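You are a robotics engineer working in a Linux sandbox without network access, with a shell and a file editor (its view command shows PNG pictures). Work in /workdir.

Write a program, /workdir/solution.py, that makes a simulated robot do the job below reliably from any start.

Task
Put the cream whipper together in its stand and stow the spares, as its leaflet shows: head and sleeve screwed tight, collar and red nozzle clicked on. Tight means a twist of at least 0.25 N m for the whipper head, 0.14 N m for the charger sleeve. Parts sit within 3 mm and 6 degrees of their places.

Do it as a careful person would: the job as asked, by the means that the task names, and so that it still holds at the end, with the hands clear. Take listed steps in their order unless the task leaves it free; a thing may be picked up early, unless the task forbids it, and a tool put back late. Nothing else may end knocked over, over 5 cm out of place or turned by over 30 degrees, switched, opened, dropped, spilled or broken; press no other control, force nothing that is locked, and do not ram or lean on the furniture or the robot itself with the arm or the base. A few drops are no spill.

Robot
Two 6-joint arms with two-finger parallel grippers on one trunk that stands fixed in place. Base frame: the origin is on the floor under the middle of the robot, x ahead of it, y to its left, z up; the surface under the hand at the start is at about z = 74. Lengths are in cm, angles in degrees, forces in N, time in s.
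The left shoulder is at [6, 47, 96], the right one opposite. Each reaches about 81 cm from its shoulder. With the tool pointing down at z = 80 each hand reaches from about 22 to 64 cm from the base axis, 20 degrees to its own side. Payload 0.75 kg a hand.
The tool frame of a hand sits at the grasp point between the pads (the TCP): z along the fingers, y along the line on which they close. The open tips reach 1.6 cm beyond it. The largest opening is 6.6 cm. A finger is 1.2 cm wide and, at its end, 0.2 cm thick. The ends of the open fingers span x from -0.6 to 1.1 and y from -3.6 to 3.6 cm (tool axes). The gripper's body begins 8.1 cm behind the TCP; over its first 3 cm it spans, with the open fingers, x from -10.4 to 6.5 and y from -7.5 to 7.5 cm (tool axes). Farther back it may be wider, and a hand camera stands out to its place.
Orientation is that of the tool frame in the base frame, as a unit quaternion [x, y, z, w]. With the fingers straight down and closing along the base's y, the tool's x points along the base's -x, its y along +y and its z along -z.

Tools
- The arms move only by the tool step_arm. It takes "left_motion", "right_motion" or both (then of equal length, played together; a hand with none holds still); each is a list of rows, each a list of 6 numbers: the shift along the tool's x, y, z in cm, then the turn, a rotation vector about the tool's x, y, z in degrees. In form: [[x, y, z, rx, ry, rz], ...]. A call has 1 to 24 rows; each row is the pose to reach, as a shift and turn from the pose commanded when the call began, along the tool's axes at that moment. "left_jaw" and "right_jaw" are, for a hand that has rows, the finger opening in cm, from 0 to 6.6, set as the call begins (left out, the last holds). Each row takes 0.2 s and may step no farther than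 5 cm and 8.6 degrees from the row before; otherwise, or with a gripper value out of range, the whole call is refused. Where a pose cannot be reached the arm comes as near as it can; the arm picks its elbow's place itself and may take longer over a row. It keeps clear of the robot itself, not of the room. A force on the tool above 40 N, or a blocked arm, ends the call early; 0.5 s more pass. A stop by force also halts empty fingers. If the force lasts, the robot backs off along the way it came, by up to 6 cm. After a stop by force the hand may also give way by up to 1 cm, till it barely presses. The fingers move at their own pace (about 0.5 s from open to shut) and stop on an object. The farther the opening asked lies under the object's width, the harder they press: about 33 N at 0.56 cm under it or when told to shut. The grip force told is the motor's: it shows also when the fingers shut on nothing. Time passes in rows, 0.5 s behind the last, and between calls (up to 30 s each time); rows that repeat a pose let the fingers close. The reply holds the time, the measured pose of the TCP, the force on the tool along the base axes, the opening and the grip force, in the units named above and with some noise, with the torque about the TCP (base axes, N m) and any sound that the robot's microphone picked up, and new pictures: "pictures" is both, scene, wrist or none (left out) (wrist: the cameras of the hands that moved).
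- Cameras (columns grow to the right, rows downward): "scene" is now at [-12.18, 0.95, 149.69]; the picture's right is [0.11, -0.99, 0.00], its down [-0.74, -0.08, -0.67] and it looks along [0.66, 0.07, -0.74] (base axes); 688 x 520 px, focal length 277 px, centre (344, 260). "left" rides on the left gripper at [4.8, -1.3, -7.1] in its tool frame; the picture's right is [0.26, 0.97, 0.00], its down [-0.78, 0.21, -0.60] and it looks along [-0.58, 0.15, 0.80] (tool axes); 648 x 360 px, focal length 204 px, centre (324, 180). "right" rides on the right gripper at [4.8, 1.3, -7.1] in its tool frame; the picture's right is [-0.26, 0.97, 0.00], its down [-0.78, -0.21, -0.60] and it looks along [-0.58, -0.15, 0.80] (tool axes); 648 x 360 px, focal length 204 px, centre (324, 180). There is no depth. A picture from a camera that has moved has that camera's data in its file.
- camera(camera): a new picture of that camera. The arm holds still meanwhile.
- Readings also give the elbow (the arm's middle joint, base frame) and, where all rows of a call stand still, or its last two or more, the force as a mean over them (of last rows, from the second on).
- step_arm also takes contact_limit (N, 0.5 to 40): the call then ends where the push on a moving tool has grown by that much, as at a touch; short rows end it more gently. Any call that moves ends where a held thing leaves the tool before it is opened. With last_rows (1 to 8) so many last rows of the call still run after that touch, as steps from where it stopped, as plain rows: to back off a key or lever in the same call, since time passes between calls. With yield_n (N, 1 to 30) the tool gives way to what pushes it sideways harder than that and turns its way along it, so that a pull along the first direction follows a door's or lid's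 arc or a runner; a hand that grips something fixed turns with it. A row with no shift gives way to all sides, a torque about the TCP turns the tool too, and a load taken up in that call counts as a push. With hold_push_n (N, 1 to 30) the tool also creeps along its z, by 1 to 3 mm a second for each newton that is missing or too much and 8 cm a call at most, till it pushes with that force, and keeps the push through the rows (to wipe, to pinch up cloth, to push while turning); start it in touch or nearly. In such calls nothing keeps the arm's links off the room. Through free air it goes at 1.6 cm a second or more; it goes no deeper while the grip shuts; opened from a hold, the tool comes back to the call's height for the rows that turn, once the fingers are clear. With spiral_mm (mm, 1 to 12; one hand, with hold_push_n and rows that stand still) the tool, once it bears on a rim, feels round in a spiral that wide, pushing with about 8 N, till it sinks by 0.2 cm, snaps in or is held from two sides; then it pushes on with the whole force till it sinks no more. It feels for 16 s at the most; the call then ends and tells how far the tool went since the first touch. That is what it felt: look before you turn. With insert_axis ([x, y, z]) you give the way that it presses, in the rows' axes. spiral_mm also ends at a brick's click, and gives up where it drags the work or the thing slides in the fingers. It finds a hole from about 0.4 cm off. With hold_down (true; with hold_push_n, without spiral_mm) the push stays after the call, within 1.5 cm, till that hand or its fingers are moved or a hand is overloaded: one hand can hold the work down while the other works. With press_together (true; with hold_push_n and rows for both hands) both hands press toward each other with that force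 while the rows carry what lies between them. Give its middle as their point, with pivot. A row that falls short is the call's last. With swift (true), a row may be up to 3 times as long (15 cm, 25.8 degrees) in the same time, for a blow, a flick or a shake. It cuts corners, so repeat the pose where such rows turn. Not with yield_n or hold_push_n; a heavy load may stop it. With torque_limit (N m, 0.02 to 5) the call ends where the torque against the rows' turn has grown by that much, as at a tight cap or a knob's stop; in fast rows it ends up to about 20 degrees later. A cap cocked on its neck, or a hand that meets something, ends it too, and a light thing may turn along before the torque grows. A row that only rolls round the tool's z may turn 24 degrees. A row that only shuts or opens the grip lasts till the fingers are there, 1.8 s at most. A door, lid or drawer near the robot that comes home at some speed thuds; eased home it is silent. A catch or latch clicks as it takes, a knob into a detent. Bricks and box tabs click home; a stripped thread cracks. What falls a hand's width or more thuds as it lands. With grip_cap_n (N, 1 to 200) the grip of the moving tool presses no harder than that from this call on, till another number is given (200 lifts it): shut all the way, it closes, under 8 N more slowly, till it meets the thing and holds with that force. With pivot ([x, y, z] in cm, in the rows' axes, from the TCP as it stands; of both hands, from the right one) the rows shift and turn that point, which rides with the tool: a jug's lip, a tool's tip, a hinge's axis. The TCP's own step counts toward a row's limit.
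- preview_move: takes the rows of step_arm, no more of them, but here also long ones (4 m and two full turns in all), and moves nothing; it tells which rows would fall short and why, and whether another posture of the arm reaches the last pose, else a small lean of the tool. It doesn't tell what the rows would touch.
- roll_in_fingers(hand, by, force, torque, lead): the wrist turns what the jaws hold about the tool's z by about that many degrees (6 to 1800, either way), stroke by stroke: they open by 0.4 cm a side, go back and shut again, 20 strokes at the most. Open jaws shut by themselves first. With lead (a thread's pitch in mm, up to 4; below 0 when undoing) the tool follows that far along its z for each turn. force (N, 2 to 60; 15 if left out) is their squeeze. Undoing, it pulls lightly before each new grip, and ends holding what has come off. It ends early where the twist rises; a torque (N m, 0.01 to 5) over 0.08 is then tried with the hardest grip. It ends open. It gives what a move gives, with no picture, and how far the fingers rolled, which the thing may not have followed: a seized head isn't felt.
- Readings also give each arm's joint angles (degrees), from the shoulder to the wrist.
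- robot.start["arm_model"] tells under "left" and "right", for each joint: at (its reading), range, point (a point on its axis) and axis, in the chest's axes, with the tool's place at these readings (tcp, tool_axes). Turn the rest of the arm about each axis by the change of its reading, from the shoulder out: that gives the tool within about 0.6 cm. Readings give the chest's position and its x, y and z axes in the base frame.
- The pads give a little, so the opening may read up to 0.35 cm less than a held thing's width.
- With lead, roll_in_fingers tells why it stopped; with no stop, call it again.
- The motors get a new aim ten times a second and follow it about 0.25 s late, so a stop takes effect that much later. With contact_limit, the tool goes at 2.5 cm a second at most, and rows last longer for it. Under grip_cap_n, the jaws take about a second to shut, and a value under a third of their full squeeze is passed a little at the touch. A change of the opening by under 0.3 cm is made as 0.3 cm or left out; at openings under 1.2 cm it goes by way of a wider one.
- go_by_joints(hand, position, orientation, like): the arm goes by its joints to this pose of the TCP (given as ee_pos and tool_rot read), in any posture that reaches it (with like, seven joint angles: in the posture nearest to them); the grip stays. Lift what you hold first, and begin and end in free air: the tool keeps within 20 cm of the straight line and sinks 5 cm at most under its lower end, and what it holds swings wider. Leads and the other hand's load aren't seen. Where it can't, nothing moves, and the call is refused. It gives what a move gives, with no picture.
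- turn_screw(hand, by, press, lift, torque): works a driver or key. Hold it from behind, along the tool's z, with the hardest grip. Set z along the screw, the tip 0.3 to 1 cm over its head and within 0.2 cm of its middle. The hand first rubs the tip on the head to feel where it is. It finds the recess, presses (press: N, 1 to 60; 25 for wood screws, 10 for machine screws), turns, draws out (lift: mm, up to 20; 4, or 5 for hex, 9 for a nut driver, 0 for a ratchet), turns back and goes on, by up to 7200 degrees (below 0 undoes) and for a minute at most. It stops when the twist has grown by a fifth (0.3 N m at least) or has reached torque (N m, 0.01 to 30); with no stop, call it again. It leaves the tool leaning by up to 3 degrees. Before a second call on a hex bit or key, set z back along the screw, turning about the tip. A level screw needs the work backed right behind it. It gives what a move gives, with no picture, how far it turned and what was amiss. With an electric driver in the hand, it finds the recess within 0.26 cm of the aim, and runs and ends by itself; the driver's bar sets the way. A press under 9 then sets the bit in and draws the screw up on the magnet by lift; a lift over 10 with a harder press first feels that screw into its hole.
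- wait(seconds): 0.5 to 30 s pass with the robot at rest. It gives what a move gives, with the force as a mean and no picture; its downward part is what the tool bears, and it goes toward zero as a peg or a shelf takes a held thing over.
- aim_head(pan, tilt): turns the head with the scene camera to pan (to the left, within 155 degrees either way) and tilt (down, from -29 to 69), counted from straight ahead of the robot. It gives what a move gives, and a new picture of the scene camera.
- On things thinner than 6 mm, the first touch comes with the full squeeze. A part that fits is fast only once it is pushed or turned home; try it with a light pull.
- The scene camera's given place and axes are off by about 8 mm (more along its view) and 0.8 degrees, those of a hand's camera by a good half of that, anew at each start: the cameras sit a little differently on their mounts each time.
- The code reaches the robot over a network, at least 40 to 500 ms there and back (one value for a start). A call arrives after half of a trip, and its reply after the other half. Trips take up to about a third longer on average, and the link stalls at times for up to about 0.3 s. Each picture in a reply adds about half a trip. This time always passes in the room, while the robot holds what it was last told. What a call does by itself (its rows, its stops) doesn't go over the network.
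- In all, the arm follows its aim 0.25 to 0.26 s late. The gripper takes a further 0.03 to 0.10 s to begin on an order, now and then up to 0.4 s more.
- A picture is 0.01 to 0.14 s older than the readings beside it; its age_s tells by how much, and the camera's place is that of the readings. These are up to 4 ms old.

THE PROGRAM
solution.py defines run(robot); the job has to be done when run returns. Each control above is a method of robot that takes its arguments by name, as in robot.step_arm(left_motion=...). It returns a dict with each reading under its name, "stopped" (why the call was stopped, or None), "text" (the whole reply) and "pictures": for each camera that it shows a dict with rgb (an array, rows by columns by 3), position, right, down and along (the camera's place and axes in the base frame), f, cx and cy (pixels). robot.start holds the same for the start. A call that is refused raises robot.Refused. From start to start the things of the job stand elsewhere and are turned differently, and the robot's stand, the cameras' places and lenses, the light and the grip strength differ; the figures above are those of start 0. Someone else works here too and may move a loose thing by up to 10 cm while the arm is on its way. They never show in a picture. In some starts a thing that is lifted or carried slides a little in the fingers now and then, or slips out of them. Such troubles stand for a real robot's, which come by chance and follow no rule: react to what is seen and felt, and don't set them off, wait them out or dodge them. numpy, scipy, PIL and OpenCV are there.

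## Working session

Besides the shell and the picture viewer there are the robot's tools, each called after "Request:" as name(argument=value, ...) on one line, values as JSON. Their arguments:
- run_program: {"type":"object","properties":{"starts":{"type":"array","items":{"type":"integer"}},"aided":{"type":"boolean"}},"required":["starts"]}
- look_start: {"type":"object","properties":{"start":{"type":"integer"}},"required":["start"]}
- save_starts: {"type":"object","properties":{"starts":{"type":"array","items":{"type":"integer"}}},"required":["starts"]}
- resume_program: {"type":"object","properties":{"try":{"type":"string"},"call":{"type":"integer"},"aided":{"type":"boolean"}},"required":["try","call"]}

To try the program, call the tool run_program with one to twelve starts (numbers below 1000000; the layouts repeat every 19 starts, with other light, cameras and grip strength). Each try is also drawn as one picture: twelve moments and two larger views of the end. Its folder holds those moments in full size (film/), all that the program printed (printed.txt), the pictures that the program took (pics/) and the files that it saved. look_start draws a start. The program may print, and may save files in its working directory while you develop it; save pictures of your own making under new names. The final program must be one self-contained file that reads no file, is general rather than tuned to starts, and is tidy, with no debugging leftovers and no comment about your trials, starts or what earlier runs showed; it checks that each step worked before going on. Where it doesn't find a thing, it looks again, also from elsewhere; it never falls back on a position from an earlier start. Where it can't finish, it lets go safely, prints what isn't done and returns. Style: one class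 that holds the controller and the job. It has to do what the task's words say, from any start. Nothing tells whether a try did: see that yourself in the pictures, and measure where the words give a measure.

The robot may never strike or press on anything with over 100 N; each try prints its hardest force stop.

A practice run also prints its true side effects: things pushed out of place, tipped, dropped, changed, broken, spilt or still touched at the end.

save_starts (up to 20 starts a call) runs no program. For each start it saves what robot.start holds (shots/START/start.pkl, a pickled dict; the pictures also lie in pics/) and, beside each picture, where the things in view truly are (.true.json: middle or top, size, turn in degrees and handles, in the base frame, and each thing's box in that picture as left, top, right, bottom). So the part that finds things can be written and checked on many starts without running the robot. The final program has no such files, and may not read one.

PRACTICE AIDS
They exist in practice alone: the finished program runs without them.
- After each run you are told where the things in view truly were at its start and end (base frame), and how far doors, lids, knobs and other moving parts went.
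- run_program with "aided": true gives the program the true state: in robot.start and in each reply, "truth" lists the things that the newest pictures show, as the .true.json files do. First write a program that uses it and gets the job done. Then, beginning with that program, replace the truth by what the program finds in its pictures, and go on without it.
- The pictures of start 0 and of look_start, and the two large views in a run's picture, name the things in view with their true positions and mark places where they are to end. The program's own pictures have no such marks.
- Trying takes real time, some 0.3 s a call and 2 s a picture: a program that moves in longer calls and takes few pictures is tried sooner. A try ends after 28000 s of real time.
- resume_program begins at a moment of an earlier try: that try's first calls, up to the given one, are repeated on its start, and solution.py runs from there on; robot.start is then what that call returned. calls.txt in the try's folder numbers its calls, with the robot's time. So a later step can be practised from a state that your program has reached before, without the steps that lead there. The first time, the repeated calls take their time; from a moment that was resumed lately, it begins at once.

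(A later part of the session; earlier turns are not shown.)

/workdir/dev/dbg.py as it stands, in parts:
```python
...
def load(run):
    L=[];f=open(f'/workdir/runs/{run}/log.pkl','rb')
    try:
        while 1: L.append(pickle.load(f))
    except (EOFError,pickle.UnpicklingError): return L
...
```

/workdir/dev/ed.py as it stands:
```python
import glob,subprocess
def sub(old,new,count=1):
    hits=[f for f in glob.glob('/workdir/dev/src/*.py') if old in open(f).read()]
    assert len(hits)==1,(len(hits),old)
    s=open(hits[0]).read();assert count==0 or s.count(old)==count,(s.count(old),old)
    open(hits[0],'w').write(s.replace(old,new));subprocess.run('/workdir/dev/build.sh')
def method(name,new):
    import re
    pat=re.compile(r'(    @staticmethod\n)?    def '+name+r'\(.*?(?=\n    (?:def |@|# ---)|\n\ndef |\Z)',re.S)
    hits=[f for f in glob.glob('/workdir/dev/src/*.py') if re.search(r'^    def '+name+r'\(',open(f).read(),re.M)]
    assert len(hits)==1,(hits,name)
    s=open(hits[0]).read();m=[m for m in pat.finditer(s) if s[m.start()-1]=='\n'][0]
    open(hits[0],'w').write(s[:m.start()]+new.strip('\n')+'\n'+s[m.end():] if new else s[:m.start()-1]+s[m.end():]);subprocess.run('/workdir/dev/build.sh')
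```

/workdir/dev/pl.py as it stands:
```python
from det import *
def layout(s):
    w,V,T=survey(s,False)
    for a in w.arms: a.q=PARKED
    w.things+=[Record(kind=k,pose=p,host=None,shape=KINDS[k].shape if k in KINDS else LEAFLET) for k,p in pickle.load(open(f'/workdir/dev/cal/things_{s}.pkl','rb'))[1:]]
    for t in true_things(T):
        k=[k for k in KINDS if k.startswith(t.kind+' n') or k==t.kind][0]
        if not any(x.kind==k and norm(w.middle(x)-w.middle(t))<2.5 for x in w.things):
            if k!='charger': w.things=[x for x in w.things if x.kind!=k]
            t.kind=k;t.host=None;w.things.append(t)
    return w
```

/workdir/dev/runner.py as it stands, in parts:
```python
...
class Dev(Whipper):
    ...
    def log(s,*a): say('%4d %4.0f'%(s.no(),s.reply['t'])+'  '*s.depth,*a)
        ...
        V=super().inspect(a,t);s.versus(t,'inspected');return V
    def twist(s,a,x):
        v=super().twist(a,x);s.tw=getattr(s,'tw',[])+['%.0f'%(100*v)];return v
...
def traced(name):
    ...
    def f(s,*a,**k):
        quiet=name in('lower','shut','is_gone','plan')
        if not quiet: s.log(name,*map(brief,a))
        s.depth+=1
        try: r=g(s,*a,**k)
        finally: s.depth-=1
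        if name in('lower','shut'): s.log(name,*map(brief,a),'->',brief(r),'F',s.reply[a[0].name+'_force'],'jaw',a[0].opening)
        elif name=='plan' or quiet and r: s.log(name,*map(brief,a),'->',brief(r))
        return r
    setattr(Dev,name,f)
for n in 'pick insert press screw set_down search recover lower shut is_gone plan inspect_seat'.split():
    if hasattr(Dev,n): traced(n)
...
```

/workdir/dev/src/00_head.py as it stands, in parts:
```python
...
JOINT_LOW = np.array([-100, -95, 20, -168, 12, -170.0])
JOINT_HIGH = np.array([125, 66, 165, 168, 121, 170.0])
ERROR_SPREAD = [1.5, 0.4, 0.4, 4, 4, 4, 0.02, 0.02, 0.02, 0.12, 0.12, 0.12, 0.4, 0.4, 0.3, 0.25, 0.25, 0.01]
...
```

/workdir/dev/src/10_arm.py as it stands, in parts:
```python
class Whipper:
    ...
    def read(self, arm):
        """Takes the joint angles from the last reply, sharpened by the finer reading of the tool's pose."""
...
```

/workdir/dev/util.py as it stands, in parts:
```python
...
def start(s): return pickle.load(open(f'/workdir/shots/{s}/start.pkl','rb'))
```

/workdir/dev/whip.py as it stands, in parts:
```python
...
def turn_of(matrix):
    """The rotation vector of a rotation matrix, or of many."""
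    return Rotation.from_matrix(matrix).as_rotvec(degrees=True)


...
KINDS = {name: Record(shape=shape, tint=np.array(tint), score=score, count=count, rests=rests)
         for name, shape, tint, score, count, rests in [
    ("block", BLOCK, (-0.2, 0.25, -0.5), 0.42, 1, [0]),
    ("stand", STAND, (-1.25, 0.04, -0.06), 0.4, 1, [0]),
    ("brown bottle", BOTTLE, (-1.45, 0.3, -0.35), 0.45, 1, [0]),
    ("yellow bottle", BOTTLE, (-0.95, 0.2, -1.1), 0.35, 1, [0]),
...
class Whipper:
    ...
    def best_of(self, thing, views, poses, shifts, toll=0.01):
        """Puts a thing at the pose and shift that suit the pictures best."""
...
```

```bash
cd /workdir/dev/src && cat 45_find*
```

```text
    # ------------------------------------------------------------ finding things
    def match(self, thing, views, shifts):
        """How well the run of the pictures' edges suits a thing, for each of some shifts."""
        total, count = np.zeros(len(shifts)), np.full(len(shifts), 3.0 * len(views) + 10)
        wide = norm(shifts).max() > 2.5
        for view in views:
            if wide and not self.in_sight(view, project(view, self.middle(thing) + shifts[::7])).any():
                continue
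            points, _, normals = self.edges_in(view, thing, wide or view.covered, thing.kind == "collar")
            stride = 1 + len(points) // (32 if wide and not thing.shape.knobs else 70)
            (nu, nv), points = normals[::stride].T, points[::stride]
            if len(points):
                local = sum(np.float32(part @ view.pose[1]) for part in (points - view.pose[0], shifts[:, None]))
                grain = sample(view.grain, local[..., :2] * (view.f / np.maximum(local[..., 2:], 0.01))
                               + np.float32(view.centre)).reshape(len(shifts), -1)
                total += grain @ np.float32([nu ** 2 - nv ** 2, 2 * nu * nv, 0 * nu]).T.ravel()
                count += np.sqrt(grain[:, 2::3].sum(1) * len(points))
        return total / count

    def best_of(self, thing, views, poses, shifts, toll=0.01):
        """Puts a thing at the pose and shift that suit the pictures best."""
        found = []
        for thing.pose in poses:
            scores = self.match(thing, views, shifts) - toll * norm(shifts)
            found.append((scores.max(), (thing.pose[0] + shifts[scores.argmax()], thing.pose[1])))
        score, thing.pose = max(found, key=lambda each: each[0])
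        return score

    @staticmethod
    def in_sight(view, pixels):
        return sample(view.open, pixels) > 0

    def chart(self, view, ground):
        """Adds to a picture where it shows each spot of the ground, and in what tint against the bare table."""
        view.ground, sight = np.float32(project(view, ground).clip(-9, 9999)), view.pose[0] - ground
        view.shown = self.in_sight(view, view.ground) & (sight[..., 2] > 0.45 * norm(sight))
        for thing in self.things:
            if thing.kind == "leaflet":
                view.shown[view.shown.copy()] = ~self.hidden_by(thing, ground[view.shown], view.pose[0])
        view.tints = np.log(sample(view.rgb, view.ground) + np.float32(8)) @ TINT_AXES
        table = view.shown & (np.abs(ground - [42, 5, TABLE]) < [18, 40, 1]).all(-1)
        view.tints -= np.median(view.tints[table if table.sum() > 0.2 * view.shown.sum() else view.shown], 0)

    def overview(self, views):
        """The table from above: the tint that most pictures show, and how near an edge is in every one of them."""
        tints, edges = [], []
        for view in views:
            edge, clear = (cv2.GaussianBlur(cv2.remap(each, view.ground, None, cv2.INTER_LINEAR), (0, 0), 2.5)
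                           for each in (np.hypot(view.grain[..., 0], view.grain[..., 1]), np.float32(view.open)))
            shown = view.shown & (clear > 0.6)
            tints.append(np.where(shown[..., None], view.tints, 9))
            edges.append(np.where(shown, edge / (clear + 0.01), 9))
        count, edge = np.sum(np.less(edges, 9), 0), np.minimum(np.min(edges, 0), 0.8)
        tint = np.take_along_axis(np.sort(np.stack(tints, -1)), count[..., None, None] // 2, -1)[..., 0]
        bare = cv2.erode(np.uint8((edge < 0.25) & (norm(tint / [0.5, 0.12, 0.15]) < 1)), np.ones((7, 7), np.uint8))
        table = cv2.morphologyEx(np.pad(bare, 50), cv2.MORPH_CLOSE, np.ones((95, 95), np.uint8))[50:-50, 50:-50]
        return Record(views=views, tint=tint, edge=edge, bare=bare, trust=np.minimum(count / 3, 1) ** 2, table=table)

    @staticmethod
    def likeness(kind, overview):
        wanted = KINDS[kind].tint
        return overview.trust / (1 + norm((overview.tint - wanted) / ([0.35, 0.15, 0.15] + 0.3 * norm(wanted[1:]))) ** 4)

    def floor_under(self, spots):
        """The height of the table, or of a plate on it."""
        floor = np.full(spots.shape[:-1], TABLE)
        for thing in self.things:
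            if thing.kind in ("block", "stand"):
                over = (np.abs((spots - thing.pose[0]) @ thing.pose[1]) < thing.shape.plate)[..., :2].all(-1)
                floor = np.where(over, thing.pose[0][2] + thing.shape.plate[2], floor)
        return floor

    @staticmethod
    def resting(shape, spot, tilt, yaw):
        """The pose of a shape that rests on a spot, its middle over it."""
        rotation = about(Z, yaw) @ about(Y, tilt)
        return spot - rotation[:, 2] * [1, 1, 0] * shape.height / 2 - Z * (shape.rims[:, 0] @ rotation[2]).min(), rotation

    def hunches(self, kind, overview):
        """Patches of spots at which something of a kind's tint stands, the likeliest first."""
        radius = KINDS[kind].shape.pieces[0].r.max()
        edged = np.clip(overview.edge / 0.2 - 0.3 if radius > 2 else overview.edge * overview.table / 0.2 - 1, 0, 1)
        looks = cv2.blur(self.likeness(kind, overview) * edged, [int(1.6 * radius / CELL) | 1] * 2)
        likely = looks > max(0.2 * looks.max(), 0.03)
        spots, looks = GROUND[likely], looks[likely]
        spots[:, 2] = self.floor_under(spots)
        for thing in self.things:
            free = self.distance_to(thing, spots + [[0.9 * Z], [1.7 * Z]]).min(0) > 0.6 * min(radius, 1.2)
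            spots, looks = spots[free], looks[free]
        patch = (spots // 10) @ [100, 1, 0]
        return [spots[patch == each] for each in sorted(set(patch), key=lambda each: -looks[patch == each].max())]

    @staticmethod
    def yaws(shape, tilt, step):
        """Yaws between which a shape's ends move by about a step."""
        return [0] if not shape.knobs and tilt % 180 == 0 else np.arange(0, 360, min(57 * step / shape.bound, 30))

    def examine(self, kind, views, spots, step=0.8):
        """The thing of a kind that best suits the pictures at one of some spots, whichever way it rests."""
        shape, centre, choices = KINDS[kind].shape, spots.mean(0), []
        for tilt in KINDS[kind].rests:
            thing = Record(kind=kind, shape=shape, host=None)
            poses = [self.resting(shape, centre, tilt, yaw) for yaw in self.yaws(shape, tilt, step)]
            thing.score = self.best_of(thing, views, poses, spots - centre, 0)
            if thing.score > 0.15:
                self.fit(thing, views, [0.3, 0.3, 0.08, 0, 0, 10], reach=2)
                thing.score = self.match(thing, views, np.zeros((1, 3)))[0] * self.roundness(thing, views)
            thing.score -= 0.06 * (tilt != KINDS[kind].rests[0])
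            choices.append(thing)
        return max(choices, key=lambda thing: thing.score)

    def roundness(self, thing, views):
        """1 where most pictures show edges of all directions at a small thing, less where it is just a straight edge."""
        middle, shares = self.middle(thing), []
        for view in views if thing.shape.bound < 2 else []:
            patch = middle + disc(1, 0.11) @ swing(Z, unit(middle - view.pose[0])).T * thing.shape.bound
            grain = sample(view.grain, project(view, patch))
            if grain[:, 2].mean() > 0.7 and self.shows(view, middle[None], [thing])[0]:
                shares.append((norm(grain[:, :2]).sum() - norm(grain[:, :2].sum(0))) / grain[:, 2].sum())
        return np.clip(np.quantile(shares, 0.3) / 0.16, 0.4, 1) if shares else 1

    def find_leaflets(self, scene, views):
        """The leaflets lean back in a row behind the things, where the head's camera shows them whole."""
        for y in (10, -58):
            leaflet = Record(kind="leaflet", shape=LEAFLET, host=None)
            poses = [self.resting(LEAFLET, np.array([67, y, TABLE]), -60, yaw) for yaw in np.arange(-9, 10, 1.5)]
            if self.best_of(leaflet, [scene], poses, disc(24, 0.3) * [0.6, 1, 1], 0) > 0.25:
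                self.best_of(leaflet, views, [(leaflet.pose[0], pose[1]) for pose in poses], disc(7, 0.3))
                self.fit(leaflet, views, [1, 1, 0.2, 0, 1, 2])
                self.things.append(leaflet)

    def find_plate(self, kind, overview):
        """The stand or the block: an oblong of its tint with other tints around, either way round."""
        shape, looks, found = KINDS[kind].shape, self.likeness(kind, overview), []
        patch = GROUND[:141, :141] - GROUND[70, 70]
        for yaw in range(0, 180, 5):
            outside = (np.abs(patch @ about(Z, yaw)) - shape.plate)[..., :2].max(-1)
            inside, around = outside < 0, np.abs(outside - 1.2) < 0.8
            score = cv2.filter2D(looks, -1, inside / inside.sum() - around / around.sum())
            found.append((score.max(), yaw, GROUND.reshape(-1, 3)[score.argmax()] - 0.9 * Z))
        _, yaw, spot = max(found)
        thing = Record(kind=kind, shape=shape, host=None)
        poses = [self.resting(shape, spot, 0, yaw + way + off) for way in (0, 180) for off in range(-6, 7, 2)]
        self.best_of(thing, overview.views, poses, disc(1.8, 0.15))
        thing.score = self.fit(thing, overview.views, [0.5, 0.5, 0.5, 0, 0, 3])
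        return thing

    @staticmethod
    def cover(thing, views):
        """Blots a thing's turned pieces out of the pictures, so that their edges aren't taken for another's."""
        corners = (thing.pose[0] + thing.shape.corners @ thing.pose[1].T).reshape(len(thing.shape.solids), -1, 3)
        for view, (solid, points) in product(views, zip(thing.shape.solids, corners)):
            view.covered = True
            if solid[-1] and ((points - view.pose[0]) @ view.pose[1][:, 2]).min() > 0.5:
                outline = cv2.convexHull(project(view, points).round().astype(np.int32))
                for image in (view.open, view.grain):
                    cv2.fillConvexPoly(image, outline, 0)
                    cv2.polylines(image, [outline], True, 0, 2 if thing.shape.plate else 4)

    def find(self, kinds, views):
        """Finds one more thing for each of these kinds in some pictures, the clearest first.  Returns those found."""
        for view in views:
            self.chart(view, GROUND + Z * (self.floor_under(GROUND)[..., None] - TABLE))
        for thing in self.things[1:]:
            self.cover(thing, views)
        found, wanted, tried = [], list(kinds), {}
        for share in (0.75, 0.5):
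            for kind in list(wanted):
                overview = self.overview(views)
                if KINDS[kind].shape.plate:
                    choices = [self.find_plate(kind, overview)]
                else:
                    patches = {(kind, *spots[0] // 10): spots for spots in self.hunches(kind, overview)}
                    tried.update({key: self.examine(kind, views, patches[key]) for key in patches.keys() - tried})
                    choices = [tried[key] for key in patches]
                thing = max(choices, key=lambda each: each.score, default=None)
                if thing and thing.score > share * KINDS[kind].score:
                    thing.choices = choices
                    found.append(thing)
                    wanted.remove(kind)
                    self.things.append(thing)
                    self.cover(thing, views)
                    tried = {key: each for key, each in tried.items() if norm(each.pose[0] - thing.pose[0]) > 8}
        return found

    def vantage(self, arm, thing, target, distance, taken):
        """The posture from which a hand's camera best shows a spot on a thing, from a new side."""
        eye, axes = self.mount_pose(arm, arm.errors[6:12])
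        sight = axes @ unit(np.array([0, -0.3, 1]))
        distances = distance * np.array([1, 1.25, 1.6, 2.1, 2.8])[:, None]
        sights = ATTITUDES @ sight
        eyes = target - distances[..., None] * sights
        q = self.joints_for(arm, (eyes - ATTITUDES @ eye, ATTITUDES))
        cost = (2 * np.log(distances) + np.abs(angle_between(sights, -Z) - 42) / 40
                + np.abs(q - arm.q).max(-1) / 200 + np.where(self.leeway(q) > 3, 0, np.inf)
                + sum(np.maximum(60 - angle_between(sights, target - view.pose[0]), 0) / 35 for view in taken))
        order = np.argsort(cost, axis=None)[:np.isfinite(cost).sum()]
        q, eyes = q.reshape(-1, 6)[order], eyes.reshape(-1, 3)[order]
        for first in range(0, len(order), 60):
            batch = slice(first, first + 60)
            free = self.clearance(arm, q[batch], WIDE) > 2
            for other in self.things:
                if other is not thing:
                    free &= ~self.hidden_by(other, target + unit(eyes[batch] - target), eyes[batch])
            if free.any():
                return q[batch][free.argmax()]
        raise RuntimeError(f"the {arm.name} camera can't get a clear view")

    def glance(self, arm):
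        return self.prepare(self.look(arm))

    def close_ups(self, arm, thing, target, count=2, distance=None, taken=()):
        """Some more pictures of a spot on a thing, each from another side."""
        views, distance = list(taken), distance or 10.5 + 1.3 * min(thing.shape.bound, 5)
        for _ in range(count):
            self.travel(arm, self.vantage(arm, thing, target, distance, views))
            if arm.jaw < WIDE:
                self.set_jaw(arm, WIDE, rows=3)
            views.append(self.glance(arm))
        return views

    def take_stock(self):
        """Calibrates the arms and finds all things, keeping high above them meanwhile."""
        self.unknown = [Record(shape=UNSEEN, pose=(TABLE * Z, np.eye(3)))]
        self.call("aim_head", pan=-3, tilt=50)
        views = self.survey()
        self.calibrate(views)
        self.park(self.arms[1])
        self.find_leaflets(self.glance(None), [self.prepare(view) for view in views])
        plates = self.find(["block", "stand"], views)
        drop = np.mean([thing.pose[0][2] - TABLE for thing in plates] or [0])
        for arm in self.arms:
            arm.errors[14] -= drop
        for each in views + self.things[1:]:
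            each.pose = each.pose[0] - drop * Z, each.pose[1]
        self.find([name for name, kind in KINDS.items() if not kind.shape.plate for _ in range(kind.count)], views)
        for name in ("stand", *GRIPS):
            while sum(thing.kind == name for thing in self.things) < KINDS[name].count:
                self.search(name)
        self.unknown = []

    def nearest_arm(self, place):
        return min(self.arms, key=lambda arm: norm(arm.shoulder - place))

    def forget(self, thing, place):
        """Drops a thing from those that are known, and notes where to look for it first."""
        self.things = [each for each in self.things if each is not thing]
        self.last_seen[thing.kind] = np.array([*place[:2], TABLE])

    def search(self, kind):
        """Looks for a thing from several sides: where it was seen last, then ever farther off."""
        spots = np.array(list(product((31, 47, 63), range(-32, 50, 15), [TABLE])))
        spots = spots[np.all([self.distance_to(thing, spots + 2 * Z) > 0 for thing in self.things
                              if thing.kind in ("deck", "leaflet")], 0)]
        if kind in self.last_seen:
            spots = [self.last_seen[kind], *spots[norm(spots - self.last_seen[kind]).argsort()]]
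        unknown = self.unknown
        blanket = shape_of(extra=[(50, 0, 0, KINDS[kind].shape.height, 35, 70, 0)])
        try:
            for spot in spots:
                arm = self.nearest_arm(spot)
                self.unknown = unknown + [Record(shape=blanket, pose=(TABLE * Z, np.eye(3)))]
                with suppress(RuntimeError):
                    for thing in self.find([kind], self.close_ups(arm, None, spot + 2 * Z, 4, 22)):
                        if kind in GRIPS:
                            self.inspect(self.nearest_arm(thing.pose[0]), thing)
                        return thing
        finally:
            self.unknown = unknown
        raise LookupError(f"the {kind} is nowhere to be seen")

    def riders(self, host):
        """All that is mounted on a thing, from the bottom up."""
        return [each for thing in self.things if thing.host is host for each in (thing, *self.riders(thing))]

    def shift(self, thing, pose):
        """Notes a new pose for a thing, and with it for all that it bears."""
        for rider in self.riders(thing):
            rider.pose = compose(pose, compose(inverse(thing.pose), rider.pose))
        thing.pose = pose

    def refit(self, thing, views, reach):
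        """Corrects a thing's pose by some pictures.  Tells whether they show it."""
        before = thing.pose
        yaws = [yaw for yaw in self.yaws(thing.shape, round(angle_between(thing.pose[1][:, 2], Z), -1), 0.4)
                if min(yaw, 360 - yaw) * thing.shape.bound < 80 * reach]
        score = self.best_of(thing, views, [(before[0], about(Z, yaw) @ before[1]) for yaw in yaws], disc(reach, 0.08))
        self.fit(thing, views, [0.2, 0.2, 0.1, 0, 0, 5 * (len(yaws) > 1)])
        shown = max(score, self.match(thing, views, np.zeros((1, 3)))[0]) > 0.45 * KINDS[thing.kind].score
        thing.pose, after = before, thing.pose
        if shown:
            self.shift(thing, after)
        return shown

    def is_gone(self, thing, view):
        """Whether a picture should show a good part of a thing, and doesn't."""
        shown = len(self.edges_in(view, thing)[0])
        return shown > 30 and self.match(thing, [view], disc(0.4, 0.06)).max() < 0.35 * KINDS[thing.kind].score

    def mouth_signs(self, sleeve, views):
        """For each picture of an end of the sleeve, how well it suits: the mouth is unevenly lit, the closed end evenly."""
        signs = []
        for view, (height, way) in product(views, ((0, -1), (sleeve.shape.height, 1))):
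            face = sleeve.pose[0] + (disc(1, 0.15) + height * Z) @ sleeve.pose[1].T
            if angle_between(view.pose[0] - face[0], way * sleeve.pose[1][:, 2]) < 68 and self.shows(view, face, [sleeve]).all():
                signs.append(way * np.log(0.12 / np.log(sample(view.rgb, project(view, face)).mean(1) + 1).std()))
        return signs

    def inspect(self, arm, part):
        """Measures how a loose part lies, from close by.  Returns the pictures."""
        views = self.close_ups(arm, part, self.middle(part))
        spots = self.middle(part) + disc(1.2, 0.1)
        spots[:, 2] = self.floor_under(self.middle(part))
        self.forget(part, self.middle(part))
        found = self.examine(part.kind, views, spots, 0.3)
        if found.score < 0.5 * KINDS[part.kind].score or self.is_gone(found, views[-1]):
            raise RuntimeError(f"the {part.kind} isn't where it was")
        part.pose = found.pose
        self.things.append(part)
        if part.kind == "sleeve":
            while abs(sum(self.mouth_signs(part, views))) < 0.8 and len(views) < 5:
                views = self.close_ups(arm, part, self.middle(part), 1, taken=views)
            if sum(self.mouth_signs(part, views)) < 0:
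                part.pose = compose(part.pose, (part.shape.height * Z, DOWN))
        return views

    def inspect_seat(self, arm, step):
        """Measures where the host of a step stands, from close by.  Returns the pictures."""
        host, stand = self.named(step.host), self.named("stand")
        self.shift(host, (np.r_[host.pose[0][:2], LEVELS[host.kind]], host.pose[1]))
        views = self.close_ups(arm, host, self.seat(step)[0] + step.rim * Z)
        if self.refit(host, views, 1.5) and not self.is_gone(host, views[-1]):
            return views
        things = self.things
        for thing in (*self.riders(stand), stand):
            self.forget(thing, thing.pose[0])
        try:
            moved = self.search("stand")
        finally:
            self.things = things
        self.shift(stand, moved.pose)
        raise RuntimeError(f"the {step.host} wasn't where it had been")

    def named(self, kind):
        return next(thing for thing in self.things if thing.kind == kind)

    def seat(self, step):
        return compose(self.named(step.host).pose, (step.seat, np.eye(3)))[0], np.eye(3)
```

```bash
cd /workdir/dev/src && cat 50_hands*
```

```text
    # ------------------------------------------------------------ choosing grips
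    @staticmethod
    def grip_at(tilt, height, depth, aside=0.0):
        """A part's pose in the tool frame, pinched at a height of its own, so far along the fingers."""
        rotation = about(Y, tilt) @ DOWN
        return np.array([PAD[0], aside, depth]) - height * rotation[..., 2], rotation

    def grips_for(self, part):
        """All grips on a part, and how much each counts against a plan."""
        pinches = GRIPS[part.kind].pinches
        grips = [np.concatenate(each) for each in zip(*(self.grip_at(TILTS, *pinch) for pinch in pinches))]
        return grips, np.concatenate([np.abs(TILTS - 15) / 160 + 0.8 * (k > 0) for k in range(len(pinches))])

    @staticmethod
    def holding(pose, grip, spin=0.0, rise=0.0):
        """The tool's pose that holds a part at a pose, spun about the part's axis and raised."""
        place, rotation = compose((pose[0] + np.multiply.outer(rise, Z), pose[1] @ about(Z, spin)), inverse(grip))
        return place, np.broadcast_to(rotation, place.shape + (3,)).copy()

    def stances(self, arm, part, pose, grips, rises, opening=None):
        """How awkward it is to have a part at a pose and above it, by grip and spin: infinite where it can't be."""
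        tools = self.holding(pose, (grips[0][..., None, None, :], grips[1][..., None, None, :, :]),
                             SPINS[:, None], np.array(rises, float))
        q, (_, roll, dip) = self.joints_for(arm, tools), np.moveaxis(tools[1][..., 0, 2, :], -1, 0)
        leeway = np.where(np.ptp(q, axis=-2).max(-1) < 50, self.leeway(q).min(-1), -1)
        gap = np.where((leeway > 0) & (np.abs(roll) < 0.6) & (dip < 0.1), 9.0, 0)
        for k in range(len(rises)):
            fits = gap > 0.12
            if fits.any():
                gap[fits] = np.minimum(gap[fits], self.clearance(arm, q[fits][:, k], opening or GRIPS[part.kind].open, part))
        return (np.where(gap > 0.12, 0.6 / np.maximum(gap, 0.12), np.inf) + 6 / (4 + np.maximum(leeway, 0))
                + 2 * np.abs(roll) + np.maximum(62 - q[..., 0, 2], 0) / 15)

    def options(self, part, pose, rises=(0, 1.5, 3), wanted=True):
        """The stances of both arms in all grips on a part, or in the wanted ones."""
        grips, tolls = self.grips_for(part)
        costs = np.full((2, len(tolls), len(SPINS)), np.inf)
        for arm, cost, chosen in zip(self.arms, costs, np.broadcast_to(wanted, costs.shape[:2])):
            cost[chosen] = self.stances(arm, part, pose, (grips[0][chosen], grips[1][chosen]), rises)
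        return costs + tolls[:, None]

    def free_spots(self, part, count):
        """Spots in reach of both arms with the most room around them."""
        spots = disc(20, 2) * [0.5, 1, 1] + [39, 0, TABLE]
        room = np.min([self.distance_to(thing, spots + 0.9 * Z) - thing.shape.height / 4
                       for thing in self.things if thing is not part], 0)
        room, chosen = np.minimum(room, 6) - 0.15 * norm(spots - [33, 0, TABLE]), []
        for _ in range(count):
            chosen.append(spots[room.argmax()])
            room[norm(spots - chosen[-1]) < 7] = -99
        return chosen

    def stopovers(self, part):
        """Poses in which a part could be set down on the way, and whether it would stand shakily."""
        for spot, tilt in product(self.free_spots(part, 3), KINDS[part.kind].rests):
            lying = tilt % 180 > 0
            for yaw in range(0, 360, 30) if lying else [0]:
                pose = self.resting(part.shape, spot, tilt, yaw)
                corners = pose[0] + part.shape.corners @ pose[1].T
                if all(self.distance_to(thing, corners).min() > 1 for thing in self.things if thing is not part):
                    yield pose, not tilt and part.shape.height > 5 * part.shape.pieces[0].r[1]

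    def plan(self, part, step):
        """The easiest way to get a part to a step's seat, or without a step just out of the way."""
        spins = self.options(part, part.pose)
        taking = spins.min(2)
        giving = self.options(part, self.seat(step), step.rises).min(2) if step else np.full(taking.shape, np.inf)
        ways = [(taking + giving, None)]
        if ways[0][0].min() > 6 and np.isfinite(taking).any():
            for pose, shaky in self.stopovers(part):
                stop = self.options(part, pose, wanted=np.isfinite(np.minimum(taking, giving))).min(2) + shaky
                ways.append((taking + stop + min((stop + giving).min(), 20) + 0.5, pose))
        costs, stopover = min(ways, key=lambda way: way[0].min())
        side, k = np.unravel_index(costs.argmin(), costs.shape)
        return Record(part=part, cost=costs.min(), arm=self.arms[side], stopover=stopover,
                      grip=[each[k] for each in self.grips_for(part)[0]], spin=SPINS[spins[side, k].argmin()])

    def hindrance(self, part):
        """The loose part that stands in the way of taking another."""
        things, costs = self.things, []
        for other in things:
            if other.kind in GRIPS and other is not part and not other.host and norm(other.pose[0] - part.pose[0]) < 12:
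                self.things = [thing for thing in things if thing is not other]
                costs.append((min(self.options(part, part.pose).min(), 20 + norm(other.pose[0] - part.pose[0])), other))
        self.things = things
        if not costs:
            raise RuntimeError(f"no hand gets at the {part.kind}")
        return min(costs, key=lambda each: each[0])[1]

    # ------------------------------------------------------------ taking and leaving
    def pick(self, way):
        """Takes a loose part, after a last look from right above it."""
        arm, part, grip, spin = way.arm, way.part, way.grip, way.spin
        arm.point = PAD
        self.set_jaw(arm, GRIPS[part.kind].open)
        self.travel(arm, self.joints_for(arm, self.holding(part.pose, grip, spin, 3.5)))
        view = self.glance(arm)
        if self.is_gone(part, view) or not self.refit(part, [*way.views, view], 0.3):
            raise RuntimeError(f"the {part.kind} has moved")
        self.settle(arm, self.holding(part.pose, grip, spin, 3.2), 0.15, 2)
        goal = self.holding(part.pose, grip, spin)
        if not self.slide(arm, goal) or norm(self.tool(arm)[0] - goal[0]) > 0.9:
            raise RuntimeError(f"the fingers don't get around the {part.kind}")
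        self.settle(arm, goal, 0.07, 3)
        self.shut(arm, part, grip, GRIPS[part.kind].width)
        self.lift(arm, 3.5)

    def shut(self, arm, part, grip, width):
        """Shuts the fingers on a part, which they square up and centre between them."""
        self.set_jaw(arm, 0, GRIPS[part.kind].force, 6)
        if not -0.45 < arm.opening - width < 0.2:
            raise RuntimeError(f"the fingers didn't get the {part.kind}")
        place, rotation = compose(inverse(self.tool(arm)), part.pose)
        height = (PAD - place) @ rotation[:, 2]
        pinched = (place + rotation[:, 2] * height) * [1, 0, 1] + grip[0] * Y
        rotation = swing(rotation[:, 2], rotation[:, 2] * [1, 0, 1]) @ rotation
        arm.held, arm.grip, arm.width = part, (pinched - rotation[:, 2] * height, rotation), width

    def lift(self, arm, rise):
        place, rotation = self.tool(arm)
        self.slide(arm, (place + rise * Z, rotation))

    def carried(self, arm):
        """The pose of the part in a hand."""
        arm.held.pose = compose(self.tool(arm), arm.grip)
        return arm.held.pose

    def has_slid(self, arm, view):
        """Whether a picture shows that a held part has slid between the pads.  If so, its new place is noted."""
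        part, tool, ticks = arm.held, self.tool(arm), disc(2.4, 0.08)[:, [0, 2, 1]]
        kept = self.best_of(part, [view], [self.carried(arm)], ticks[norm(ticks) < 0.3] @ tool[1].T)
        poses = [compose(tool, compose((PAD, about(Y, tilt)), (arm.grip[0] - PAD, arm.grip[1])))
                 for tilt in range(-48, 49, 6)]
        shifted = self.best_of(part, [view], [self.carried(arm)], ticks @ tool[1].T), part.pose
        swung = self.best_of(part, [view], poses, ticks @ tool[1].T) - 0.08, part.pose
        score, pose = max(shifted, swung, key=lambda each: each[0])
        slid = score > 1.1 * kept + 0.06
        if slid:
            arm.grip = compose(inverse(tool), pose)
        self.carried(arm)
        return slid

    def lower(self, arm, pose, spin, rise, force, speed=0.25):
        """Moves a held part down toward a pose with a push.  Returns by how much its foot then misses the pose."""
        self.slide(arm, self.holding(pose, arm.grip, spin, rise), speed, np.r_[-force * Z, 0, 0, 0])
        return self.carried(arm)[0] - pose[0]

    def relax(self, arm):
        self.follow(arm, np.tile(arm.q, (2, 1)), np.zeros(6))

    def release(self, arm, rise=3.0):
        """Takes the push off, opens the fingers a little and draws them up."""
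        self.relax(arm)
        arm.held = None
        self.set_jaw(arm, max(arm.width, arm.opening) + ROOM, rows=3)
        if rise:
            self.lift(arm, rise)

    def hover(self, arm, pose, rises):
        """Carries a held part to above a pose.  Returns the spin that suits the arm, and a picture from there."""
        for _ in range(3):
            costs = self.stances(arm, arm.held, pose, arm.grip, rises)
            if np.isinf(costs.min()):
                costs = self.stances(arm, arm.held, pose, arm.grip, np.maximum(rises, 0.8), arm.opening + 0.4)
            if np.isinf(costs.min()):
                raise RuntimeError(f"the {arm.held.kind} can't be placed in this grip")
            spin = SPINS[costs.argmin()]
            self.travel(arm, self.joints_for(arm, self.holding(pose, arm.grip, spin, rises[-1])))
            view = self.glance(arm)
            if not self.has_slid(arm, view):
                break
        arm.point = arm.grip[0]
        return spin, view

    def set_down(self, arm, pose):
        """Puts a held part on the table."""
        part = arm.held
        spin = self.hover(arm, pose, (0, 1.5, 3))[0]
        self.settle(arm, self.holding(pose, arm.grip, spin, 1), 0.15, 2)
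        miss = self.lower(arm, pose, spin, -0.05, 1.5)
        part.pose = pose[0] + miss * [1, 1, 0], part.pose[1] if part.shape.knobs else pose[1]
        self.release(arm)

    # ------------------------------------------------------------ joining
    def sink(self, arm, step, aim, spin, rise):
        """Lowers a held part bit by bit until it bears on something or is in.  Returns by how much it misses its aim."""
        snaps, lowest = self.snaps, step.caught - 0.4
        for level in np.linspace(rise, lowest, 2 + int((rise - lowest) / 1.3))[1:]:
            miss = self.lower(arm, aim, spin, level, 3)
            if miss[2] > level + 0.6:
                break
        if step.click and miss[2] < (step.caught if step.clear > step.rim else step.rim + 0.3):
            for force in range(8, 30, 4):
                if self.snaps == snaps:
                    miss = self.lower(arm, aim, spin, max(miss[2] - 0.3, 0), force, 0.15)
        return miss

    def insert(self, arm, step, views):
        """Brings a held part into its seat, and tells whether it clicked.

        Where it bears on the rim, it is tried again at the likeliest place beside that."""
        host, snaps = self.named(step.host), self.snaps
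        spin, view = self.hover(arm, self.seat(step), step.rises)
        if self.is_gone(host, view) or not self.refit(host, [*views, view], 0.3):
            raise RuntimeError(f"the {step.host} has moved")
        seat, rise, shifts = self.seat(step), step.clear, disc(0.6, 0.04)
        belief = prior = (1 + (norm(shifts) / 0.15) ** 2) ** -2.0
        reach = np.exp(-0.5 * (norm(shifts[:, None] - shifts) / 0.1) ** 2)
        for tried in range(16):
            aim = seat[0] + shifts[(reach @ belief).argmax()], seat[1]
            self.settle(arm, self.holding(aim, arm.grip, spin, rise + 0.35), 0.4 * step.slack, 4)
            if tried % 3 == 2 and self.has_slid(arm, self.glance(arm)):
                belief, rise = prior, max(step.rim, self.carried(arm)[0][2] - seat[0][2])
                continue
            miss = self.sink(arm, step, aim, spin, rise)
            if miss[2] < step.caught or self.snaps > snaps:
                if not step.click:
                    self.lower(arm, (aim[0] + miss * [1, 1, 0], aim[1]), spin, max(miss[2] - 0.8, 0), 4)
                return self.snaps > snaps
            belief = belief * np.where(norm((seat[0] + shifts - aim[0] - miss)[:, :2]) < step.slack, 0.15, 1)
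            rise = max(step.rim, miss[2])
        raise RuntimeError(f"the {step.kind} doesn't go into its place")

    def best_stance(self, part, grips, rises, opening, rate):
        """The arm, the grip's number and the costs of its spins that rate best for work on a mounted part."""
        choices = [(arm, k, costs) for arm in self.arms
                   for k, costs in enumerate(self.stances(arm, part, (part.pose[0], np.eye(3)), grips, rises, opening))]
        arm, k, costs = min(choices, key=lambda choice: rate(*choice[1:]))
        if np.isinf(costs.min()):
            raise RuntimeError(f"no hand gets at the {part.kind}")
        return arm, k, costs

    def press(self, part, step):
        """Presses a part with the lower corners of both fingertips, across earlier presses.  Tells whether it is home."""
        height, opening = step.press
        tilts, pose, snaps = np.arange(-50, 51, 10.0), (part.pose[0], np.eye(3)), self.snaps
        grips = self.grip_at(tilts, height, 1.55)
        grips = grips[0] + np.outer(0.45 * np.sign(tilts), X), grips[1]
        again = 3 * sum(np.cos(np.radians(SPINS - spin)) ** 2 for spin in part.presses)
        arm, k, costs = self.best_stance(part, grips, (0.4, 2), opening,
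                                         lambda k, costs: (costs + again).min() + abs(tilts[k]) / 40)
        grip, spin = (grips[0][k], grips[1][k]), SPINS[(costs + again).argmin()]
        part.presses.append(spin)
        arm.point = grip[0] + height * grip[1][:, 2]
        self.travel(arm, self.joints_for(arm, self.holding(pose, grip, spin, 2.5)))
        self.set_jaw(arm, opening, rows=4)
        self.settle(arm, self.holding(pose, grip, spin, 1.1), 0.08)
        for force in (2, 8, 14, 20, 27):
            if self.snaps == snaps:
                self.slide(arm, self.holding(pose, grip, spin), 0.15, np.r_[-force * Z, 0, 0, 0])
        sunk = compose(self.tool(arm), grip)[0][2] - pose[0][2] < 0.35
        self.relax(arm)
        self.lift(arm, 2.5)
        return self.snaps > snaps if step.click else sunk and len(part.presses) > 1

    @staticmethod
    def stroke_of(costs):
        """The longest run of fairly easy spins, clockwise."""
        easy = np.tile(costs < costs.min() + 2, 2)
        lengths = [np.append(easy[first:first + 17], False).argmin() for first in range(len(costs))]
        return 10.0 * (np.argmax(lengths) + np.arange(max(lengths)))[::-1]

    def turning(self, arm, part, step, grip, width, spins, press):
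        """Takes a new hold of a threaded part, pushes it down and turns it.  Yields the twist at each further spin."""
        seat, thread = self.seat(step), step.thread
        pose = seat[0] + Z * thread.pitch * max(TURNS - part.turned / 360, 0), seat[1]
        part.pose = pose[0], about(Z, heading(part.pose[1][:, 0]))
        now = compose(self.tool(arm), grip)
        back = np.linspace(spins[0] + 90 - (spins[0] + 90 - heading(now[1][:, 0])) % 360, spins[0], 20)
        rises = np.r_[now[0][2] - pose[0][2], np.full(20, thread.lift)]
        self.follow(arm, self.pace(arm, self.joints_for(arm, self.holding(pose, grip, np.r_[back[0], back], rises)), 2))
        self.settle(arm, self.holding(pose, grip, spins[0]), 0.15, 2)
        self.shut(arm, part, grip, width)
        for start, end in zip(spins, spins[1:]):
            level = np.r_[pose[0][:2], max(self.carried(arm)[0][2], pose[0][2] - 0.5)], pose[1]
            path, push = self.joints_for(arm, self.holding(level, grip, np.linspace(start, end, 9))), np.r_[-press * Z, 0, 0, 0]
            if not self.follow(arm, np.vstack([path[[0] * 4 * any(push != arm.push)], self.pace(arm, path, 2)]), push):
                press -= 3
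            part.turned += start - end
            self.carried(arm)
            yield end, self.twist(arm, pose[0])

    def twist(self, arm, axis):
        """The torque on a hand about an upright axis."""
        lever = (self.tool(arm)[0] - axis) / 100
        return self.reply[arm.name + "_ft_torque"][2] + np.cross(lever, self.reply[arm.name + "_force"])[2]

    def run_down(self, arm, part, step, grip, stroke, angle):
        """Turns a threaded part by an angle, in strokes that begin where the fingers miss its lever."""
        usual, goal = GRIPS[part.kind], part.turned + angle
        fingers = self.hand_balls(usual.open)[:, :3]
        while part.turned < goal - 1:
            places, rotations = self.holding((part.pose[0], np.eye(3)), grip, stroke[:-1])
            gaps = self.distance_to(part, places[:, None] + fingers @ np.swapaxes(rotations, 1, 2), True).min(1)
            first = stroke[np.minimum(gaps, 0.45).argmax()]
            length = min(first - stroke[-1], goal - part.turned)
            spins = np.linspace(first, first - length, 2 + int(length / 45))
            twists = list(self.turning(arm, part, step, grip, usual.width, spins, 15))
            if part.turned < 360 * TURNS:
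                part.running += twists
            self.release(arm, 0)

    def tighten(self, arm, part, step, grip, width, spins):
        """Turns a threaded part on in small steps.  Tells whether the twist rose enough above that of running freely."""
        wanted, gains, tight = step.thread.twist, [0.0], False
        for spin, twist in self.turning(arm, part, step, grip, width, spins, step.thread.press):
            nearest = sorted(part.running, key=lambda each: abs(each[0] - spin))[:9]
            gains.append(twist - np.median([running for _, running in nearest]))
            tight = gains[-1] > wanted + 0.07 and gains[-2] > wanted or np.median(gains[-9:]) > wanted and len(gains) > 9
            if tight:
                break
        self.release(arm, 0)
        return tight

    def screw(self, part, step):
        """Runs a part down its thread and tightens it.  The push on it keeps the flask from turning in its cup.

        The head needs more push than a pinch can give.  So at last the fingers take it across its inlet and outlet
        and stand on its top.  It ends with the outlet toward the robot."""
        usual, thread, tilts = GRIPS[part.kind], step.thread, np.arange(-60, 61, 10.0)
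        self.forget(part, part.pose[0])
        try:
            arm, k, costs = self.best_stance(part, self.grip_at(tilts, *usual.pinches[0]), (0.3, thread.lift + 0.5), None,
                                             lambda k, costs: costs.min() + abs(tilts[k]) / 40
                                             + 20 / (len(self.stroke_of(costs)) + 0.1))
        finally:
            self.things.append(part)
        grip, stroke = self.grip_at(tilts[k], *usual.pinches[0]), self.stroke_of(costs)
        self.set_jaw(arm, usual.open)
        self.travel(arm, self.joints_for(arm, self.holding((part.pose[0], np.eye(3)), grip, stroke[0], 3.5)))
        for _ in range(8):
            angle, first, hold = max(360 * TURNS - 40 - part.turned, 0), stroke[0], (grip, usual.width)
            if thread.across:
                yaw, first = min(((spin + side, spin) for spin in stroke[:max(len(stroke) - 6, 1)] for side in (90, -90)),
                                 key=lambda each: abs((each[0] + 150) % 360 - 180))
                angle += 70 + (heading(part.pose[1][:, 0]) - angle - 70 - yaw) % 360
                hold = self.grip_at(tilts[k], thread.across[0] + abs(tilts[k]) / 120, 1.35), thread.across[1]
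            self.run_down(arm, part, step, grip, stroke, angle)
            if self.tighten(arm, part, step, *hold, np.arange(first, stroke[-1] - 1, -5)):
                part.pose = self.seat(step)[0], about(Z, heading(part.pose[1][:, 0]))
                self.lift(arm, 3.5)
                return True
            self.set_jaw(arm, usual.open)
        return False

    # ------------------------------------------------------------ the job
    def size_up(self, part, step):
        """Plans for a part from pictures that are taken close to it by the hand that is to fetch it."""
        views = self.inspect(self.nearest_arm(part.pose[0]), part)
        way = self.plan(part, step)
        if np.isfinite(way.cost) and way.arm is not views[0].arm:
            views = self.close_ups(way.arm, part, self.middle(part))
            if not self.refit(part, views, 0.8):
                raise RuntimeError(f"the {part.kind} has moved")
        way.views = views
        return way

    def bring(self, step):
        """Fetches the part for a step, by way of the table where one grip won't do, and puts it in."""
        loose = [thing for thing in self.things if thing.kind == step.kind and not thing.host] or [self.search(step.kind)]
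        part = loose[0] if len(loose) == 1 else min(loose, key=lambda thing: self.plan(thing, step).cost)
        for _ in range(6):
            way = self.size_up(part, step)
            if np.isinf(way.cost):
                way = self.size_up(self.hindrance(part), None)
            if np.isinf(way.cost):
                break
            if way.stopover:
                self.pick(way)
                self.set_down(way.arm, way.stopover)
                continue
            views = self.inspect_seat(way.arm, step)
            self.pick(way)
            part.fast = self.insert(way.arm, step, views) or not (step.press or step.thread)
            part.host, part.pose = self.named(step.host), (self.seat(step)[0], about(Z, heading(part.pose[1][:, 0])))
            part.turned, part.running, part.presses = 0.0, [], []
            self.mounted[step.number] = part
            return self.release(way.arm)
        raise RuntimeError(f"no hand gets the {part.kind} to its place")

    def is_home(self, part, step):
        """Whether pictures from close by show a part in its seat."""
        arm = max(self.arms, key=lambda each: np.abs(each.q - PARKED).max())
        views = self.close_ups(arm, part, part.pose[0] + 0.75 * part.shape.height * Z)
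        score = self.match(part, views, np.vstack([disc(0.7, 0.07) + rise * Z for rise in np.arange(-0.3, 0.7, 0.1)])).max()
        return score > 0.45 * KINDS[part.kind].score

    def do(self, step):
        if step.number not in self.mounted:
            self.bring(step)
        part = self.mounted[step.number]
        if not self.is_home(part, step):
            self.retrieve(part, step)
        for _ in range(4):
            part.fast = part.fast or (self.screw if step.thread else self.press)(part, step)
        if not part.fast:
            raise RuntimeError(f"the {part.kind} doesn't become fast")

    def retrieve(self, part, step):
        """Looks for a part that doesn't show in its seat.  If it lies nowhere else, it is taken to be there after all."""
        self.forget(part, part.pose[0])
        try:
            self.search(part.kind)
        except LookupError:
            self.things.append(part)
        else:
            del self.mounted[step.number]
            raise RuntimeError(f"the {part.kind} didn't stay in its place")

    def recover(self):
        """Gets both hands empty and clear after something went wrong."""
        for arm in self.arms:
            if arm.held and not arm.held.host:
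                self.lift(arm, 4)
                stops = [(self.stances(arm, arm.held, pose, arm.grip, (0.3, 3)).min() + shaky, pose)
                         for pose, shaky in self.stopovers(arm.held)]
                self.set_down(arm, min(stops, key=lambda stop: stop[0])[1])
            elif self.clearance(arm, arm.q)[0] < 2:
                arm.width = 0
                self.release(arm, 4)

    def work(self):
        self.take_stock()
        for step in STEPS:
            for attempt in range(6):
                try:
                    if attempt:
                        self.recover()
                    self.do(step)
                    break
                except RuntimeError as trouble:
                    print(f"{step.kind}: {trouble}")
            else:
                raise RuntimeError("gave up")
        for arm in self.arms:
            self.park(arm)
```

```bash
cd /workdir && cat solution.py; cat dev/off.py dev/pl2.py; ./py - <<'E'
import pickle,glob
f=glob.glob('/workdir/shots/*/start.pkl')[0]
s=pickle.load(open(f,'rb'));print(str(s['arm_model'])[:1500])
E
df -h /workdir | tail -1; du -sh runs
```

```text
import sys;sys.path.insert(0,'/workdir/dev')
from runner import *
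def run(robot): main(robot)
"""offline replay helpers"""
from runner import *
from lab import upright,dots,label
from plot import *
import glob,sys
def world(run,ck='end'):
    s=int(run.split('start')[-1].split('_')[0]);w=Whipper(Record(start=pickle.load(open(f'/workdir/shots/{s%19}/start.pkl','rb'))))
    w.__dict__.update(pickle.load(open(f'/workdir/runs/{run}/ck_{ck}.pkl','rb')))
    for t in w.things:
        if t.kind in KINDS: t.shape=KINDS[t.kind].shape
    return w
def shape(k): return KINDS[k].shape if k in KINDS else dict(deck=DECK,leaflet=LEAFLET)[k]
def adopt(w,v,things=True):
    if things: w.things=[Record(kind=k,pose=p,shape=shape(k),host=None) for k,p in v.things]
    if v.arm: v.arm=w.arms[v.arm.side>0]
    v.robot=[(w.arms[a.side>0],q,o) for a,q,o in v.robot]
    for a,q,o in v.robot: a.q,a.opening=q,o
    return w.prepare(v)
def show(w,t,v,size=240,half=None,c=None,r=.7,g=.7):
    n=upright(v,w.middle(t) if c is None else c,half or t.shape.bound*1.3,size);n.im=gam(n.im,g)
    if r: dots(n,w.edges_in(v,t)[0],r=r)
    return n.im
def gam(im,g=.65): return np.clip(255*(im/255.)**g,0,255).astype(np.uint8)
def runs(*pre): return sorted(os.path.basename(p) for x in pre for p in glob.glob(f'/workdir/runs/{x}*'))
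def stock(run):
    """the survey of a run, with calibrated poses"""
    w=world(run,0);K=w.things;A=views(run);V=[adopt(w,v,False) for v in A[:21]]
    for v in V[:20]: v.pose=w.camera_pose(v)
    T={(t['name'],tuple(t['centre'])):t for v in V for t in v.truth};w.things=K[:1]
    return w,V,list(T.values()),K
def true_of(T,kind,p=np.zeros(3)):
    c=[x for x in T if NM.get(kind,kind) in x['name']];return min(c,key=lambda x:norm(true_mid(x)-p)) if c else None
from pl import *
def tl(p): return round(turn_of(p.grip[1]@DOWN)[1])
for s in map(int,sys.argv[1:]):
    w=layout(s);t0=time.time();txt=str(s%19)
    for st in STEPS:
        L=[t for t in w.things if t.kind==st.kind and not t.host];P=[w.plan(t,st) for t in L];i=np.argmin([p.cost for p in P]);p,t=P[i],L[i];txt+=' %s:'%st.kind[:3]
        for k in range(5):
            if np.isinf(p.cost):
                try: p=w.plan(w.hindrance(t),None);txt+='(%s)'%p.part.kind[:3]
                except RuntimeError: pass
            txt+='%s%d%s%.0f'%(p.arm.name[0],tl(p),'S%d/'%round(angle_between(p.stopover[1][:,2],Z)) if p.stopover else '/',p.cost)
            if not p.stopover: break
            p.part.pose=p.stopover;p=w.plan(t,st);txt+='>'
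        t.host=w.named(st.host);t.pose=w.seat(st)[0],about(Z,0)
        if st.thread:
            u=GRIPS[t.kind];T=np.arange(-60,61,10.);w.forget(t,t.pose[0])
            try:
                a,k,c=w.best_stance(t,w.grip_at(T,*u.pinches[0]),(.3,st.thread.lift+.5),None,lambda k,c:c.min()+abs(T[k])/40+20/(len(w.stroke_of(c))+.1));txt+='[%s%d %d]'%(a.name[0],T[k],10*len(w.stroke_of(c))-10)
            except RuntimeError: txt+='[NO]'
            w.things.append(t)
    print(txt,'%.0fs'%(time.time()-t0),flush=True)
{'left': {'at': [52.03, 17.38, 0.0, 73.85, -0.03, 90.2, 51.75], 'range': [[-175.0, 175.0], [-104.0, 70.0], [0.0, 0.0], [2.0, 178.0], [-175.0, 175.0], [-105.0, 126.0], [-175.0, 175.0]], 'point': [[6.0, 47.0, -4.81], [6.0, 47.0, 0.0], [6.0, 47.0, 0.0], [15.01, 35.45, 26.85], [27.31, 19.69, 26.42], [33.46, 11.81, 26.2], [33.3, 12.02, 15.73]], 'axis': [[0.0, 0.0, -1.0], [0.7884, 0.6152, 0.0], [0.0, 0.0, 0.0], [0.7884, 0.6152, 0.0], [-0.615, 0.7882, 0.0216], [0.7884, 0.6152, 0.0005], [0.015, -0.0201, 0.9997]], 'slides': [False, False, False, False, False, False, False], 'tcp': [33.17, 12.21, 6.23], 'tool_axes': [[-0.9999, 0.0041, 0.0143], [0.0044, 0.9998, 0.02], [-0.0142, 0.0201, -0.9997]]}, 'right': {'at': [41.24, 10.92, 0.0, 91.67, 0.12, 78.65, 40.92], 'range': [[-175.0, 175.0], [-104.0, 70.0], [0.0, 0.0], [2.0, 178.0], [-175.0, 175.0], [-105.0, 126.0], [-175.0, 175.0]], 'point': [[6.0, -47.0, -4.8], [6.0, -47.0, 0.0], [6.0, -47.0, 0.0], [14.67, -39.4, 28.33], [29.35, -26.53, 23.97], [36.69, -20.1, 21.79], [36.5, -20.23, 11.32]], 'axis': [[0.0, 0.0, 1.0], [-0.6592, 0.752, 0.0], [0.0, 0.0, 0.0], [-0.6592, 0.752, 0.0], [0.7339, 0.6434, -0.218], [-0.6589, 0.7523, 0.0021], [-0.0177, -0.0127, -0.9998]], 'slides': [False, False, False, False, False, False, False], 'tcp':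 [36.34, -20.35, 1.82], 'tool_axes': [[-0.9998, -0.0042, 0.0169], [-0.0044, 0.9999, -0.0126], [-0.0169, -0.0126, -0.9998]]}}
/dev/vda        252G  3.4G   78G   5% /
1.6G	runs
```

```bash
cd /workdir && ./py - <<'E'
import re
s=open('dev/runner.py').read()
s=s.replace("quiet=name in('lower','shut','is_gone','plan')","quiet=name in('lower','shut','is_gone','plan','has_slid')")
s=s.replace("elif name=='plan' or quiet and r:","elif name in('plan','is_home','tighten','press') or quiet and r:")
s=s.replace("lower shut is_gone plan inspect_seat'","lower shut is_gone plan inspect_seat has_slid is_home tighten run_down retrieve hindrance'")
s=s.replace("    def twist(s,a,x):","""    def best_of(s,t,V,poses,shifts,*k):
        r=super().best_of(t,V,poses,shifts,*k);s.scores=getattr(s,'scores',[])[-2:]+[round(r,2)];return r
    def has_slid(s,a,v):
        g=a.grip;r=super().has_slid(a,v);s.log('   slid?',a.held.kind,s.scores,r and (a.grip[0]-g[0],turn_of(a.grip[1]@g[1].T)));return r
    def match(s,t,V,sh):
        r=super().match(t,V,sh);s.last_match=(r.max(),sh[r.argmax()]);return r
    def is_home(s,p,st):
        r=super().is_home(p,st);s.log('   home %.2f of %.2f'%(s.last_match[0],KINDS[p.kind].score),s.last_match[1]);return r
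    def mouth_signs(s,p,V):
        r=super().mouth_signs(p,V);s.log('   mouth',np.round(r,2));return r
    def twist(s,a,x):""")
open('dev/runner.py','w').write(s)
from ed import *
sub('np.array([125, 66,','np.array([125, 68,')
E
cat py; cat dev/dbg.py dev/pl.py
```

```text
#!/bin/sh
OMP_NUM_THREADS=1 OPENBLAS_NUM_THREADS=1 PYTHONPATH=$PYTHONPATH:/workdir/dev exec python3 "$@"
"""dev helpers: logging robot wrapper"""
import os
os.environ['OMP_NUM_THREADS']='1'
import pickle,time,numpy as np
np.set_printoptions(precision=2,suppress=True,linewidth=200,floatmode='fixed',sign=' ')
class Logged:
    def __init__(s,robot): s._r=robot;s.start=robot.start;s.Refused=robot.Refused;s.f=open('log.pkl','wb');s.n=0;pickle.dump(('start',{},robot.start),s.f)
    def __getattr__(s,name):
        def f(**k):
            r=getattr(s._r,name)(**k);s.n+=1;pickle.dump((name,k,r),s.f);s.f.flush();return r
        return f
def load(run):
    L=[];f=open(f'/workdir/runs/{run}/log.pkl','rb')
    try:
        while 1: L.append(pickle.load(f))
    except (EOFError,pickle.UnpicklingError): return L
def key(start): return '%.2f_%.2f'%(start['left_ee_pos'][0],start['right_ee_pos'][1])
def say(*a): print(*a,file=open('dbg.txt','a'))
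from det import *
def layout(s):
    w,V,T=survey(s,False)
    for a in w.arms: a.q=PARKED
    w.things+=[Record(kind=k,pose=p,host=None,shape=KINDS[k].shape if k in KINDS else LEAFLET) for k,p in pickle.load(open(f'/workdir/dev/cal/things_{s}.pkl','rb'))[1:]]
    for t in true_things(T):
        k=[k for k in KINDS if k.startswith(t.kind+' n') or k==t.kind][0]
        if not any(x.kind==k and norm(w.middle(x)-w.middle(t))<2.5 for x in w.things):
            if k!='charger': w.things=[x for x in w.things if x.kind!=k]
            t.kind=k;t.host=None;w.things.append(t)
    return w
```

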